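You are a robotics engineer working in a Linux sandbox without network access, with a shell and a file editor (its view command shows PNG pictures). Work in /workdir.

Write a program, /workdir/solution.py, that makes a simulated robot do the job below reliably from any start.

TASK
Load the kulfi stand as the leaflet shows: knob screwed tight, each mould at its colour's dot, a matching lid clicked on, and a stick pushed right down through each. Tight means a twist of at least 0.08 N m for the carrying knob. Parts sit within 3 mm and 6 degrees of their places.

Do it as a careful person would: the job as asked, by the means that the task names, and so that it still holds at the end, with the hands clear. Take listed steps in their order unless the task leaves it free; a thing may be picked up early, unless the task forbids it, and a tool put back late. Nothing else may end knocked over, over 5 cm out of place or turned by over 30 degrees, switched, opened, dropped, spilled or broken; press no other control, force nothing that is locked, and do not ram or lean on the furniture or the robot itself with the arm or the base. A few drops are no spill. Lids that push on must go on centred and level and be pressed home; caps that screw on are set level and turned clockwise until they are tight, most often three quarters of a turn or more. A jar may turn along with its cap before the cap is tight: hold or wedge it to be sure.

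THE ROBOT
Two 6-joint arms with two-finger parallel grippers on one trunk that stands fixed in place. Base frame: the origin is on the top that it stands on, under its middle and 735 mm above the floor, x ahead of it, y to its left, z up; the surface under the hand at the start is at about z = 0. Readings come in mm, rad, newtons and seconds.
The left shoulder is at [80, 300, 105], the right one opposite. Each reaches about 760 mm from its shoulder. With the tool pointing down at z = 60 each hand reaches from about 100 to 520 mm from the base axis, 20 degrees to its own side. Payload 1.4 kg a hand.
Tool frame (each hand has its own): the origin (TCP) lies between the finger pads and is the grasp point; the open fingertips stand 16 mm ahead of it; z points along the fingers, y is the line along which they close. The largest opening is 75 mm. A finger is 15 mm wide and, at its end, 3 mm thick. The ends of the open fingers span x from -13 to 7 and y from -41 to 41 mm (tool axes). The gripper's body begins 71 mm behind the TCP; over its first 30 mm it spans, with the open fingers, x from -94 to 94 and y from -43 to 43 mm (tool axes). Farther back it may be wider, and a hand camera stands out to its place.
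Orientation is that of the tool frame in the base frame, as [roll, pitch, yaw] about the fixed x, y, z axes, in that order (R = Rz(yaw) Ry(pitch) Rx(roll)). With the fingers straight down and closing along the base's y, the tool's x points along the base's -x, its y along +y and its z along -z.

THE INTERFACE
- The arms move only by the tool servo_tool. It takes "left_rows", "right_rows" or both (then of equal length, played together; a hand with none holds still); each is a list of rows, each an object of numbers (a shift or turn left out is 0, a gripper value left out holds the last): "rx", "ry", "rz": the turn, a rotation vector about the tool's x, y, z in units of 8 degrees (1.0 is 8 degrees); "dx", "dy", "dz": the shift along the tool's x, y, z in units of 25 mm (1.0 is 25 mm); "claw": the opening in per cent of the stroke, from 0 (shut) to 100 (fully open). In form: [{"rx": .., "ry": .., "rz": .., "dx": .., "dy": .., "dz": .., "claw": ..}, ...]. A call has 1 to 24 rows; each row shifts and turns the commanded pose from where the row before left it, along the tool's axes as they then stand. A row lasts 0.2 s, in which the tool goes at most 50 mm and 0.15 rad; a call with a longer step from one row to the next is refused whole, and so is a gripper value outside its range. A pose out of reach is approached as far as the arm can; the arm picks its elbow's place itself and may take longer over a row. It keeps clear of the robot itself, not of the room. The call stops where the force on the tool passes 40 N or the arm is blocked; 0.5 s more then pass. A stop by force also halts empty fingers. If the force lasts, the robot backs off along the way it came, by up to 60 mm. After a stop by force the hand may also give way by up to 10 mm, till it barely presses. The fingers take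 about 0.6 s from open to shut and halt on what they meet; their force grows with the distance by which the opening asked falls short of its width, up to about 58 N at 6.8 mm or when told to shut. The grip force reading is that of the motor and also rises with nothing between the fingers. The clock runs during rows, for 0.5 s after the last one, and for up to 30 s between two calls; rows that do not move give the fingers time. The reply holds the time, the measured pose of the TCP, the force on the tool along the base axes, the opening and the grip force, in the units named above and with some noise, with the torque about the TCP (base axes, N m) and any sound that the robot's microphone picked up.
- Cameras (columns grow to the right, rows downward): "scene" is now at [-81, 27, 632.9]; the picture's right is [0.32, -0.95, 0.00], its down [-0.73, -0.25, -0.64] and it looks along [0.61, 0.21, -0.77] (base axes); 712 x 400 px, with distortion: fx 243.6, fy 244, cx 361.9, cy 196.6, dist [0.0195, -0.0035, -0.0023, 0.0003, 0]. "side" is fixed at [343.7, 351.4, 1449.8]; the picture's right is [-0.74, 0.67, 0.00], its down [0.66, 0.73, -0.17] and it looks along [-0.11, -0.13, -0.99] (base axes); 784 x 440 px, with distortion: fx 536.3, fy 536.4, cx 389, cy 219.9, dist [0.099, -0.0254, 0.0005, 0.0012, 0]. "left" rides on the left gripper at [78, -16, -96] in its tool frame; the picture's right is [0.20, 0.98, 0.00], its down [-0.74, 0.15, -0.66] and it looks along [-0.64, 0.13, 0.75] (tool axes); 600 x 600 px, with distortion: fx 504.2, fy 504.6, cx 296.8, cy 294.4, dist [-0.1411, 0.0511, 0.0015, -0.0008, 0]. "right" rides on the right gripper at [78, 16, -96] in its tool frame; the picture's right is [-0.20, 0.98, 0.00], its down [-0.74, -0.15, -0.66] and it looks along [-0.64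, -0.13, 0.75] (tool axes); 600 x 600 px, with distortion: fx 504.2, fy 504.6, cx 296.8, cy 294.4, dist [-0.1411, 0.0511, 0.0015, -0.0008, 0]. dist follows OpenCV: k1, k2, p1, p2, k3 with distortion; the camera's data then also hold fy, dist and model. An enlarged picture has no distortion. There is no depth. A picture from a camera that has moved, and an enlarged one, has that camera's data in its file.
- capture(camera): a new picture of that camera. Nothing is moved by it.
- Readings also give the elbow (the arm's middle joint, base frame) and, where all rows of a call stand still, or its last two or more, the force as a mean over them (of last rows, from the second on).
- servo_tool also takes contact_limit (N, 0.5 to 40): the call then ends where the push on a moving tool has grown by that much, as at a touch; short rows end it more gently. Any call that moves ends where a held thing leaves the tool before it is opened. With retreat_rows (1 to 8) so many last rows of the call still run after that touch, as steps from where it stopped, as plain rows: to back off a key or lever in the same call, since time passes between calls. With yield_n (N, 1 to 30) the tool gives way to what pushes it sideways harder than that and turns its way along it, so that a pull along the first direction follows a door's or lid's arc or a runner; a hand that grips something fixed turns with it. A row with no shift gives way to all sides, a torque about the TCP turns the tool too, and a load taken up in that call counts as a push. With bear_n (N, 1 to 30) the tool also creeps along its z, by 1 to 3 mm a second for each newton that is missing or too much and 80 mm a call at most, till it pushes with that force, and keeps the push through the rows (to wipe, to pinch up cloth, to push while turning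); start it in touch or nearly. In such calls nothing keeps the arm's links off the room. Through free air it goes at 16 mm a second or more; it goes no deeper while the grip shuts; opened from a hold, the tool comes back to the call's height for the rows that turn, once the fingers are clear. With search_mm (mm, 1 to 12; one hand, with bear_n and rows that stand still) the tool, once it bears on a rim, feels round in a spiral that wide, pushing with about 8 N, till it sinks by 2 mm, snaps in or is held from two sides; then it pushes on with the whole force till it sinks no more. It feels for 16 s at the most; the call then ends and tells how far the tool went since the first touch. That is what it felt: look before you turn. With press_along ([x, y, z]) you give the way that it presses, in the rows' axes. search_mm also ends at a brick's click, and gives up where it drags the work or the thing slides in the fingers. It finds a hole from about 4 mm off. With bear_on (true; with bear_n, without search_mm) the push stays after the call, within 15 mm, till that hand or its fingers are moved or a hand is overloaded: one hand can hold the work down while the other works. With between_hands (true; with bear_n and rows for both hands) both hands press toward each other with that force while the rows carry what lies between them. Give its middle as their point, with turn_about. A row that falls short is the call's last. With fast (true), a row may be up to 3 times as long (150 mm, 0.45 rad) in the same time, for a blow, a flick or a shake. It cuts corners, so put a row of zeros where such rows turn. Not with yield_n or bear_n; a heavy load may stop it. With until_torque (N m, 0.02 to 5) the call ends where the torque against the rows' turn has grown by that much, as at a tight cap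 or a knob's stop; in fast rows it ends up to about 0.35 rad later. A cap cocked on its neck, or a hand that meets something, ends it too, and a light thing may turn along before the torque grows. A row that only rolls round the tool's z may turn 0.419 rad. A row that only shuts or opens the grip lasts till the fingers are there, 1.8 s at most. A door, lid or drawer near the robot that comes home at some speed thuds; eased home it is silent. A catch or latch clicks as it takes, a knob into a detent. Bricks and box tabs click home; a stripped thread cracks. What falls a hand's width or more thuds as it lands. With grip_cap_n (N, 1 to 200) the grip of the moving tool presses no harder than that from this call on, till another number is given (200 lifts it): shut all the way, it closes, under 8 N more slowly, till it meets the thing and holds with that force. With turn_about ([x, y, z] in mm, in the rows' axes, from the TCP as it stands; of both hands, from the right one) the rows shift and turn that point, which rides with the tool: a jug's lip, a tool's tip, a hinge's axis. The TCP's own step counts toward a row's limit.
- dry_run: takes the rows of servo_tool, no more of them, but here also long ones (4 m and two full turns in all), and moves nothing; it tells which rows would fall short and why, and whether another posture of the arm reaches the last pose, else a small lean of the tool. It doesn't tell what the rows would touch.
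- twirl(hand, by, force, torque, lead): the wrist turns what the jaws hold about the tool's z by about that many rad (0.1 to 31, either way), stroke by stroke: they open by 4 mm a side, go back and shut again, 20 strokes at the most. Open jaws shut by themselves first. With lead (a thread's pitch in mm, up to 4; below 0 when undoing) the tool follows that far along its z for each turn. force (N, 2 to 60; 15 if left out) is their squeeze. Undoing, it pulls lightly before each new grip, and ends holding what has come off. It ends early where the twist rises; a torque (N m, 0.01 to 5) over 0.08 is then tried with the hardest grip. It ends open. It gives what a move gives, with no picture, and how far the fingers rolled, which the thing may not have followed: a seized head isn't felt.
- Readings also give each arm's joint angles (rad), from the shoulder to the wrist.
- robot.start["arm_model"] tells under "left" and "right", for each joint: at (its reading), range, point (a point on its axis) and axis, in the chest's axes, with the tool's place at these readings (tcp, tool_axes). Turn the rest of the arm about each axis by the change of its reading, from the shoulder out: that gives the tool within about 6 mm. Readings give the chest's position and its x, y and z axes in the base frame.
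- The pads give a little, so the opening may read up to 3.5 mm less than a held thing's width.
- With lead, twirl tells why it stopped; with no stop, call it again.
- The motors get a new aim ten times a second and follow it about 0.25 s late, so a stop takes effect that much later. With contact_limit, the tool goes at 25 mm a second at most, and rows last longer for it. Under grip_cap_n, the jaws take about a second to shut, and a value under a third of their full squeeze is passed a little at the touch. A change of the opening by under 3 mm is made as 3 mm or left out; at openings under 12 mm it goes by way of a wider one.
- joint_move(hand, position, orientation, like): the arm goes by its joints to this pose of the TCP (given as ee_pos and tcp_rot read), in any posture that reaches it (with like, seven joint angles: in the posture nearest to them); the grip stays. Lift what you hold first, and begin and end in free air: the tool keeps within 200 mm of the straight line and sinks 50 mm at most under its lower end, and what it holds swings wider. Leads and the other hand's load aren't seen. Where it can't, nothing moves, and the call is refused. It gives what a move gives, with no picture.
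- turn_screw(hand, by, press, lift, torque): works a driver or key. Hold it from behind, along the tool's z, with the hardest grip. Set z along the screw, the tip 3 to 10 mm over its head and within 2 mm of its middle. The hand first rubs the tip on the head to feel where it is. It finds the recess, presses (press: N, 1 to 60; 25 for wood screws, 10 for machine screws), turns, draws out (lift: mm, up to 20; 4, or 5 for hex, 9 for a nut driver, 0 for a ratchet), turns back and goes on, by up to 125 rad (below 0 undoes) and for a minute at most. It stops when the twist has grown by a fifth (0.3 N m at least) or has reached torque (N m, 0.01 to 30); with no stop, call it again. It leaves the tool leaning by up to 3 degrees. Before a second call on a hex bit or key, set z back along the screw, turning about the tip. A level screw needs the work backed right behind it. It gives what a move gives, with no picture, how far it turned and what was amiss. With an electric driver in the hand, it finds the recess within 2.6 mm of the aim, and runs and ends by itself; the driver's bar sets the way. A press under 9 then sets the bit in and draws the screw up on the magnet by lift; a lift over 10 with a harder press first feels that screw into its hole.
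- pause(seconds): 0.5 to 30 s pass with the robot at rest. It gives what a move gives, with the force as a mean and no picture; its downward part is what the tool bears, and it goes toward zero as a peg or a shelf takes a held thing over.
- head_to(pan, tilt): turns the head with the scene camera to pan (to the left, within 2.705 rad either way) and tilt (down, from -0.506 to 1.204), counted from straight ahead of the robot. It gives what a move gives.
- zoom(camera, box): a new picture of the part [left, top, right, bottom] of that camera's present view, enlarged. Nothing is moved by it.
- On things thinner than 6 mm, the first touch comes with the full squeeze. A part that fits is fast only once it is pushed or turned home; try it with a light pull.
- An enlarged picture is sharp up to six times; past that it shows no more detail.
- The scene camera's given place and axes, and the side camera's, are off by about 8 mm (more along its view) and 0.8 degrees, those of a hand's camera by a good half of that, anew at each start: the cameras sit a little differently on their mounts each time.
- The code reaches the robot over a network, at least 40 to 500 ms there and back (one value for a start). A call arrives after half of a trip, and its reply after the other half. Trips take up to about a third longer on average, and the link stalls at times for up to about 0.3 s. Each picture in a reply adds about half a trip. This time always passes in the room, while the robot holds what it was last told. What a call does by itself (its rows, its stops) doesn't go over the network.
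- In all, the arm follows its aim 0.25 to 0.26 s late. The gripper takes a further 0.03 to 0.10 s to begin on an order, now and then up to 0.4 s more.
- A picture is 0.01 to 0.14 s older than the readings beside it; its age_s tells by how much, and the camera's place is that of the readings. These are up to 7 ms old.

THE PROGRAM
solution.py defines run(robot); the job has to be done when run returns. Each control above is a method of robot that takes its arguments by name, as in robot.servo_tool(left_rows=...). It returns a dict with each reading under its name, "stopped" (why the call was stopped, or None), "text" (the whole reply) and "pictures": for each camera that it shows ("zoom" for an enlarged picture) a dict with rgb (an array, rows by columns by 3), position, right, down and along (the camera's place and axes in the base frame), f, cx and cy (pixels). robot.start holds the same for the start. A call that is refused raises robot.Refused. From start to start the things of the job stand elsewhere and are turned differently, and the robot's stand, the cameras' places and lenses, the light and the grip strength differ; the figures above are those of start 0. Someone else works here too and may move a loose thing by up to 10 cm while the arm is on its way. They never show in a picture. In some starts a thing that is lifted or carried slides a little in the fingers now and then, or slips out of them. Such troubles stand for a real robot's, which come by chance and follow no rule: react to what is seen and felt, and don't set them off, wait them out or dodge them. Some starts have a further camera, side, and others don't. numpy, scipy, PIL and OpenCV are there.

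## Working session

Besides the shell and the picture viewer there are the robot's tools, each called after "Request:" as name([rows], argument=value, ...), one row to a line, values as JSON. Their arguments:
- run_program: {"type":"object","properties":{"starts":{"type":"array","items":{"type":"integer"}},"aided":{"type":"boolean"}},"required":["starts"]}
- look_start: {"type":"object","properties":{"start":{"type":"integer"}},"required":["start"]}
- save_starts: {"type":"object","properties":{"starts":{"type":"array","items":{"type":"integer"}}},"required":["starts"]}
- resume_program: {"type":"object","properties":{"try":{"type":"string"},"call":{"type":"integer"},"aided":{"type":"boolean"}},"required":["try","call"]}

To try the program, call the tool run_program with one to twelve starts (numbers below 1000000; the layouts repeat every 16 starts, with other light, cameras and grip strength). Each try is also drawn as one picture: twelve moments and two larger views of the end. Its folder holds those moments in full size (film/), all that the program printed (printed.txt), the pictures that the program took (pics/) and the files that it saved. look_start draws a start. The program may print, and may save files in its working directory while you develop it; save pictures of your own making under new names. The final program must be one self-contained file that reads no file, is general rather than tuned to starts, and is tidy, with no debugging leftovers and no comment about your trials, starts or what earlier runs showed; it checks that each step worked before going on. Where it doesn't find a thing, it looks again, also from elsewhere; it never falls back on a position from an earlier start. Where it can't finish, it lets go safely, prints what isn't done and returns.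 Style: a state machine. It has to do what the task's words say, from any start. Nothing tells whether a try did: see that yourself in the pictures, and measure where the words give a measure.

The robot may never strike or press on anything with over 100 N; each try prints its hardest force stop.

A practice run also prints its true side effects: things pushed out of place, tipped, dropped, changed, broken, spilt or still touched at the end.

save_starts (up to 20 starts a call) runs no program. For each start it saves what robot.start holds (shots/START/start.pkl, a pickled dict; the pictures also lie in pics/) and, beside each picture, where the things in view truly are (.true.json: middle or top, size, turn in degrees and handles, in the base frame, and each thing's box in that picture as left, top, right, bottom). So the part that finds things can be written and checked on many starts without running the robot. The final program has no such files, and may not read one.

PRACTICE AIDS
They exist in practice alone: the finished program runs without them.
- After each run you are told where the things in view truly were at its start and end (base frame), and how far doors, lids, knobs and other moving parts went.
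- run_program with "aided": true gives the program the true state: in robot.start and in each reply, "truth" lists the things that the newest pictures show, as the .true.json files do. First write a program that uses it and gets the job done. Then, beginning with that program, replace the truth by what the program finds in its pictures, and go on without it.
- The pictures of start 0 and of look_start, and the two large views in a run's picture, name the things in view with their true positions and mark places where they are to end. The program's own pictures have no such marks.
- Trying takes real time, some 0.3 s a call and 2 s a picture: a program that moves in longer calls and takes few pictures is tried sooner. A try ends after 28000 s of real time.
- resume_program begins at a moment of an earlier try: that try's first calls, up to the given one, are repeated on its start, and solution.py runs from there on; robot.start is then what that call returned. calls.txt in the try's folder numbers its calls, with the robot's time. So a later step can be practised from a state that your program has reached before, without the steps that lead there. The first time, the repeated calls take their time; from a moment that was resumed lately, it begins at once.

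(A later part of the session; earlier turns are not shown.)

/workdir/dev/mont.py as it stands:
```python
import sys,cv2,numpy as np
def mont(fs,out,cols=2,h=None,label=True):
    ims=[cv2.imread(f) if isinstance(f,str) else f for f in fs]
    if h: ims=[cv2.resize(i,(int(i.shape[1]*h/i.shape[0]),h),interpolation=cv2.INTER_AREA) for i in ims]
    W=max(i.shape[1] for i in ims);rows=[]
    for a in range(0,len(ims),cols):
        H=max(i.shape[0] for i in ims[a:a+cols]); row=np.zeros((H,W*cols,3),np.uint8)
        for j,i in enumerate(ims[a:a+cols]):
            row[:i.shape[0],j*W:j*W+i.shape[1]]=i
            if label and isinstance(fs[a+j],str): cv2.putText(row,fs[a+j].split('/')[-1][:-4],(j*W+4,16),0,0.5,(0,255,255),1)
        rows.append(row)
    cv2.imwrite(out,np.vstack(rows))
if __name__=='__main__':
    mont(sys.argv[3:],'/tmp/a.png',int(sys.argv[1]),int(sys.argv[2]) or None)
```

View /tmp/b.png

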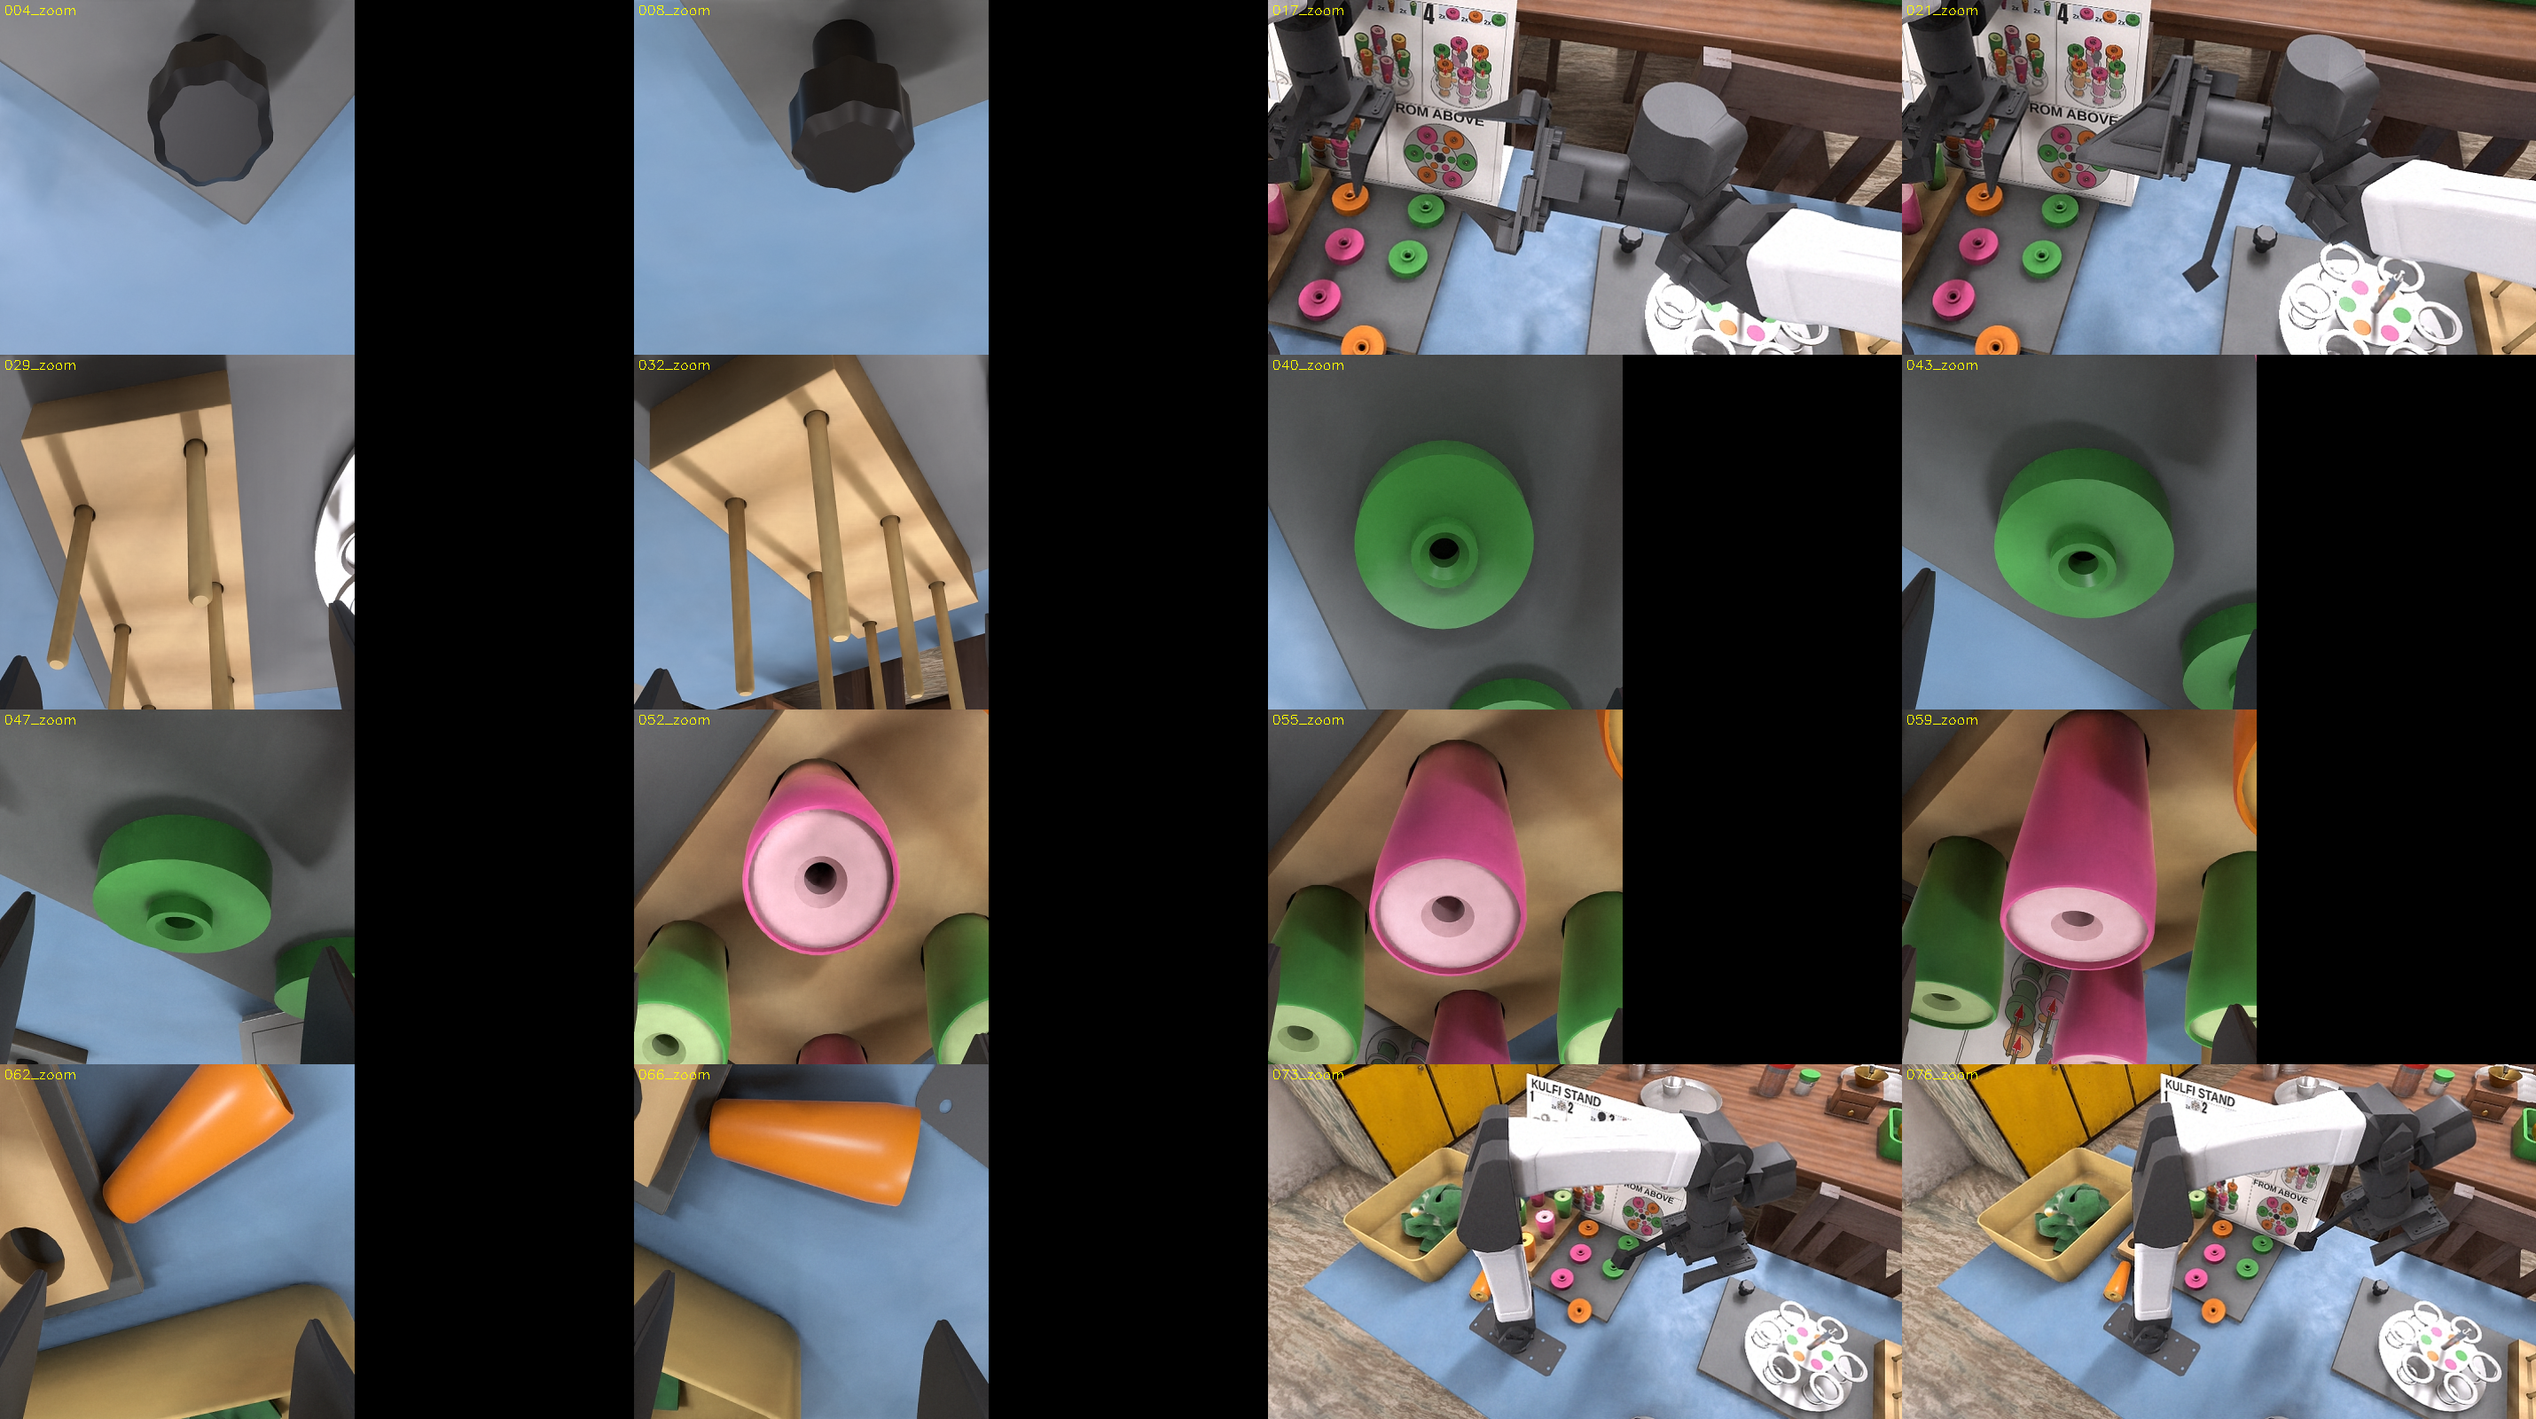

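View /tmp/a.png

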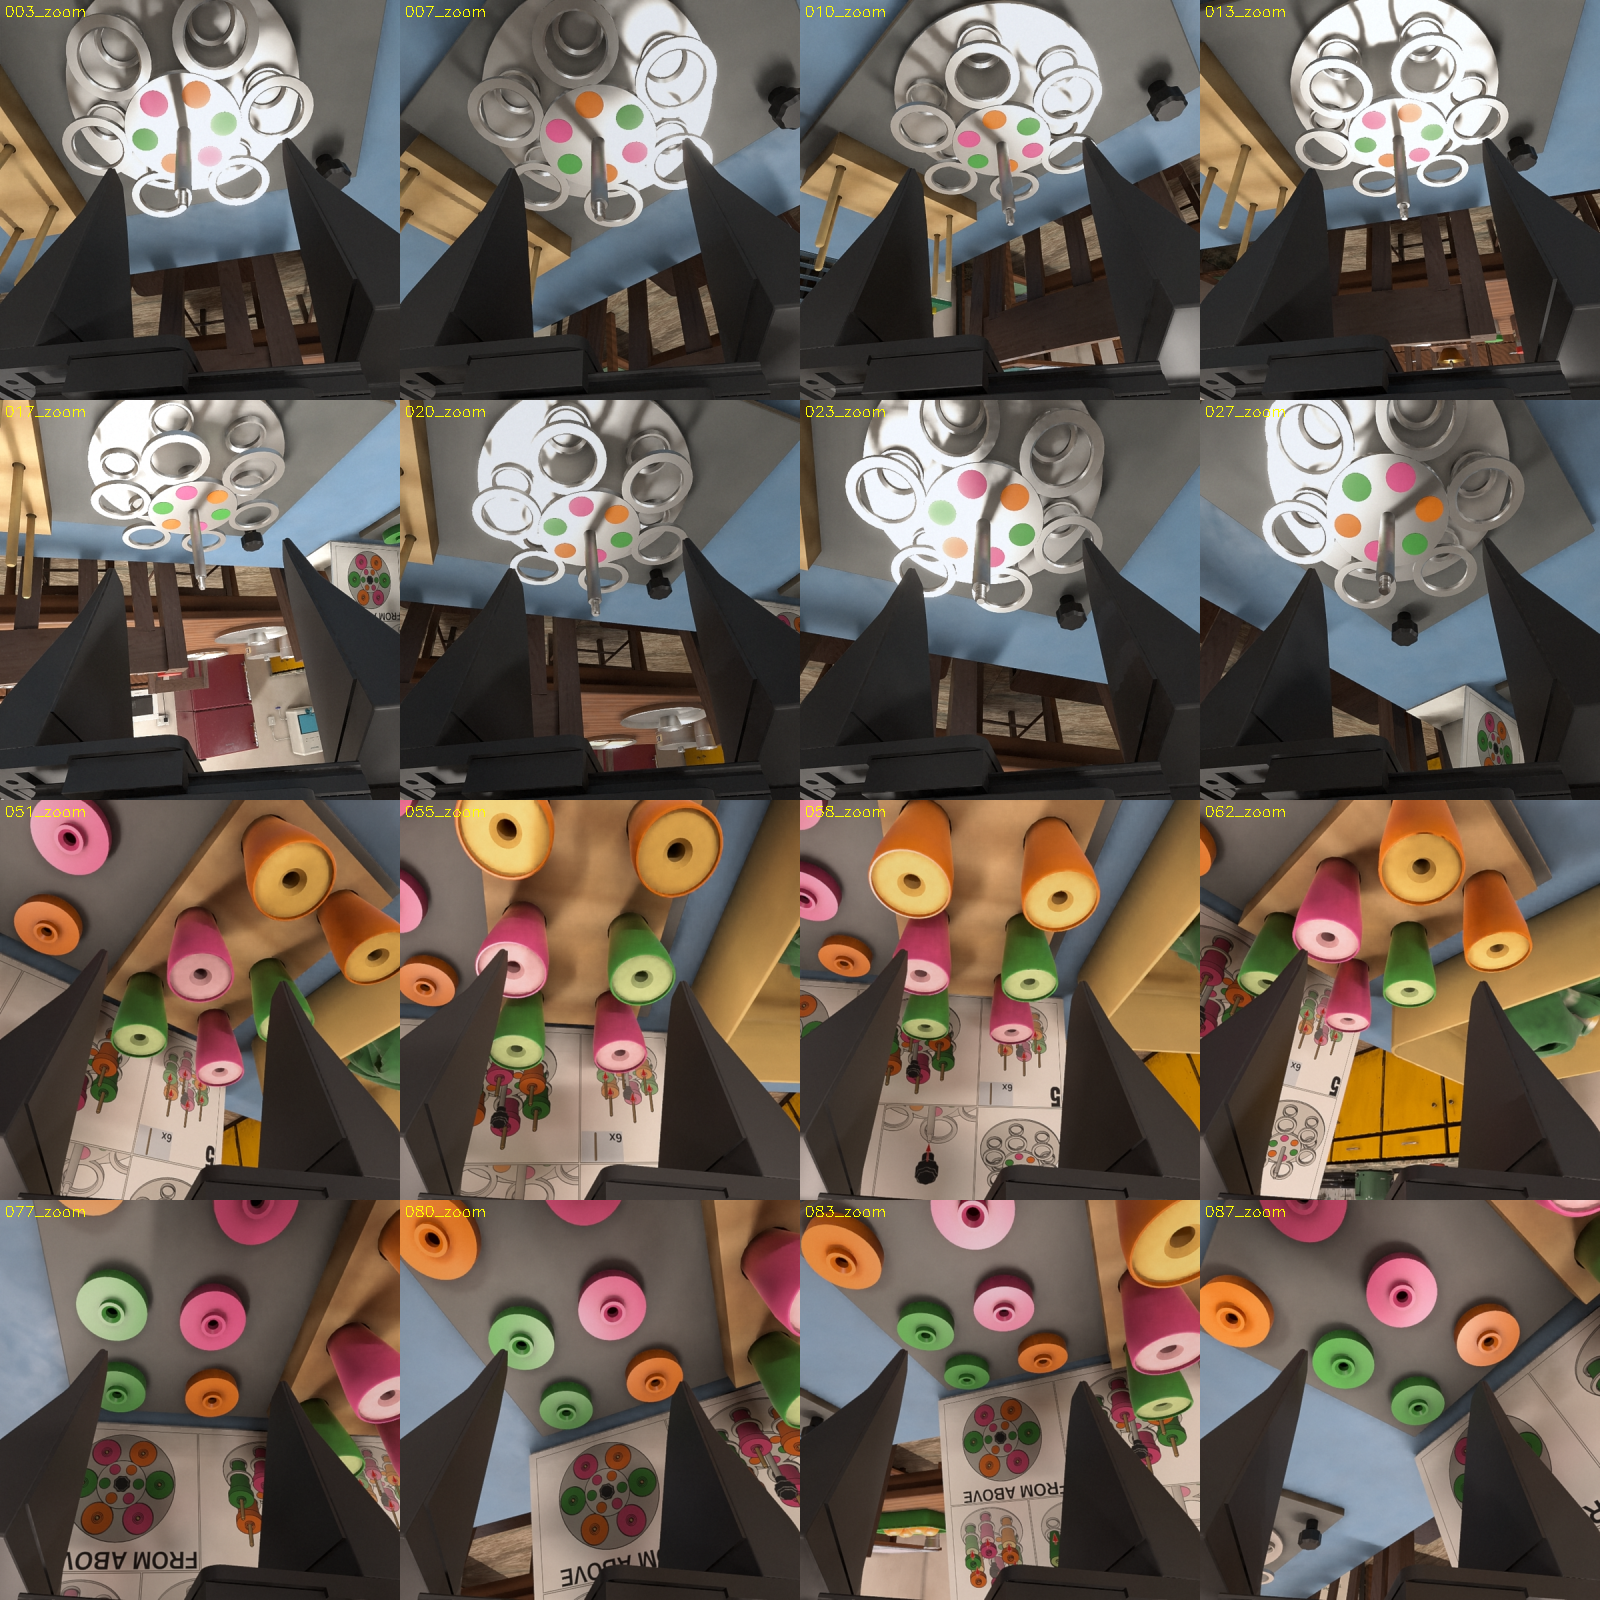

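```bash
cd /workdir
python3 - <<'E'
import json,glob
for s in range(16):
    T={}
    for f in glob.glob(f'shots/{s}/pics/*.true.json'):
        d=json.load(open(f)); L=d if isinstance(d,list) else d.get('things',d)
        for t in L: T[(t['name'],tuple(t['centre']))]=t
    if s==0: print(list(T.values())[0]); print({k[0]:v['size'] for k,v in T.items()})
    f=lambda n:' '.join(f"({t['centre'][0]:.0f},{t['centre'][1]:.0f},{t['centre'][2]:.0f}{',t%d'%t['tilt'] if t['tilt'] else ''})" for k,t in sorted(T.items(),key=lambda kv:kv[0][1]) if n in k[0])
    print(s,'K',f('knob'),'S',f('stick')[:15],'M',f('kulfi mould'),'L',f('lid'))
E
python3 - <<'E'
import pickle
s=pickle.load(open('/workdir/shots/2/start.pkl','rb'))
print(s['arm_model']['left']); print(s['chest position'], s['text'][:600])
E
```

```text
{'name': 'pista kulfi mould', 'centre': [288.0, 505.0, 57.0], 'size': [42.0, 40.0, 90.0], 'yaw': -90.0, 'tilt': 0, 'foot_top_z': [12.0, 102.0]}
{'pista kulfi mould': [42.0, 40.0, 90.0], 'bamboo stick': [7.0, 7.0, 115.0], 'mango kulfi mould': [42.0, 40.0, 90.0], 'rose kulfi mould': [42.0, 40.0, 90.0], 'carrying knob': [30.0, 30.0, 34.0], 'mould lid': [49.0, 49.0, 18.0]}
0 K (373,-20,29) S (208,-285,70) ( M (128,431,17,t83) (213,505,57) (288,425,57) (288,505,57) (363,425,57) (363,505,57) L (191,323,21) (288,250,21) (367,335,21)
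1 K (373,-20,29) S (208,-285,70) ( M (123,486,16,t83) (213,425,57) (288,425,57) (288,505,57) (363,425,57) (363,505,57) L (194,335,21) (296,200,20,t29) (367,335,21)
2 K (373,-70,29) S (208,-335,70) ( M (187,441,57) (188,361,57) (262,442,57) (263,362,57) (337,442,57) (338,362,57) L (184,271,21) (264,187,21) (342,272,21)
3 K (373,-70,29) S (208,-335,70) ( M (213,375,57) (213,455,57) (288,375,57) (288,455,57) (363,375,57) (363,455,57) L (186,299,21) (297,146,18,t23) (367,285,21)
4 K (373,-70,29) S (208,-335,70) ( M (213,375,57) (213,455,57) (288,375,57) (288,455,57) (363,375,57) (363,455,57) L (198,231,21) (289,189,21) (365,156,21) (367,285,21)
5 K (373,-70,29) S (208,-335,70) ( M (182,449,57) (185,369,57) (257,451,57) (260,371,57) (332,453,57) (335,373,57) L (184,279,21) (247,144,19,t27) (342,283,21) (344,198,21)
6 K (323,-20,29) S (158,-285,70) ( M (163,425,57) (163,505,57) (238,425,57) (238,505,57) (313,425,57) (313,505,57) L (159,335,21) (272,241,21) (317,335,21)
7 K (373,-70,29) S (208,-335,70) ( M (205,375,57) (205,455,57) (280,374,57) (280,454,57) (355,374,57) (355,454,57) L (200,285,21) (279,199,21) (358,199,21) (358,284,21)
8 K (373,-20,29) S (208,-285,70) ( M (209,414,57) (209,494,57) (284,415,57) (284,495,57) (359,416,57) (359,496,57) L (163,338,19,t26) (293,211,21) (364,326,21)
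9 K (373,-70,29) S (208,-335,70) ( M (127,433,16,t83) (213,375,57) (288,375,57) (288,455,57) (363,375,57) (363,455,57) L (209,285,21) (288,200,21) (363,307,21)
10 K (373,-70,29) S (208,-335,70) ( M (127,474,16,t83) (213,375,57) (288,375,57) (288,455,57) (363,375,57) (363,455,57) L (183,311,21) (279,184,21) (367,285,21)
11 K (373,-70,29) S (208,-335,70) ( M (186,446,57) (190,366,57) (261,450,57) (265,370,57) (335,455,57) (340,375,57) L (165,298,21) (272,157,21) (349,285,21)
12 K (373,-70,29) S (208,-335,70) ( M (213,375,57) (213,455,57) (288,375,57) (288,455,57) (363,375,57) (363,455,57) L (209,285,21) (288,200,21) (359,295,21) (367,200,21)
13 K (373,-70,29) S (208,-335,70) ( M (199,445,57) (202,365,57) (274,448,57) (277,368,57) (349,450,57) (352,370,57) L (165,290,21) (283,193,21) (352,267,21) (356,179,21)
14 K (373,-70,29) S (208,-335,70) ( M (213,375,57) (213,455,57) (288,375,57) (288,455,57) (363,375,57) (363,455,57) L (209,285,21) (258,157,21) (367,200,21) (367,285,21)
15 K (373,-70,29) S (208,-335,70) ( M (202,452,57) (204,372,57) (276,455,57) (279,375,57) (351,458,57) (354,378,57) L (204,282,21) (286,200,21) (361,288,21) (364,203,21)
{'at': [0.00785, 0.07959, 0.0, 1.72875, 1.34652, 1.5708, 0.00942], 'range': [[-2.58309, 3.01942], [-1.53589, 2.05949], [0.0, 0.0], [0.03491, 3.05433], [-1.53589, 1.53589], [0.03491, 3.10669], [-2.05949, 2.05949]], 'point': [[60.0, 300.0, -40.9], [80.0, 299.8, 0.0], [80.0, 299.8, 0.0], [101.0, 299.7, 263.2], [353.2, 297.7, 263.8], [391.7, 297.4, 189.3], [351.8, 297.7, 154.6]], 'axis': [[0.0, 0.0, -1.0], [0.0079, 1.0, 0.0], [0.0, 0.0, 0.0], [0.0079, 1.0, 0.0], [0.0079, 1.0, 0.0], [0.9999, -0.0079, -0.0133], [0.0133, -0.0001, 0.9999]], 'slides': [False, False, False, False, False, False, False], 'tcp': [306.0, 297.7, 24.2], 'tool_axes': [[-0.9999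, -0.0016, 0.0133], [-0.0016, 1.0, 0.0002], [-0.0133, 0.0001, -0.9999]]}
[0.0, -0.1, 104.9] time: 0.0
left_ee_pos: [306.1, 297.7, 129.0]
left_tcp_rot: [-3.141, -0.014, -3.14]
left_ft_force: [-0.3, -0.5, 0.0]
left_wrist_torque: [0.03, 0.04, -0.02]
left_opening: 75.0
left_grasp_force: 0.0
left_joint angles: [0.009, 0.08, 0.0, 1.73, 1.346, 1.571, 0.009]
left_elbow: [101.1, 300.0, 368.0]
right_ee_pos: [306.5, -296.8, 126.2]
right_tcp_rot: [3.134, -0.018, 3.141]
right_ft_force: [0.1, 1.0, -0.2]
right_wrist_torque: [-0.01, 0.0, -0.01]
right_opening: 75.0
right_grasp_force: 0.0
right_joint angles: [0.007, 0.086, 0.0, 1.735, 1.339, 1.564, 0.009]
right_elbow: [102.9, -300.0, 367.9]
chest posi
```

```bash
cd /workdir; python3 - <<'E'
import cv2,sys,glob
sys.path.insert(0,'dev')
from mont import mont
ims=[]
for s in range(16):
    i=cv2.imread(f'shots/{s}/pics/000_scene.png')[70:370,90:620].copy(); cv2.putText(i,str(s),(4,20),0,0.7,(0,255,255),2); ims.append(i)
mont(ims,'/tmp/a.png',4)
E
```

```text
(no output)
```

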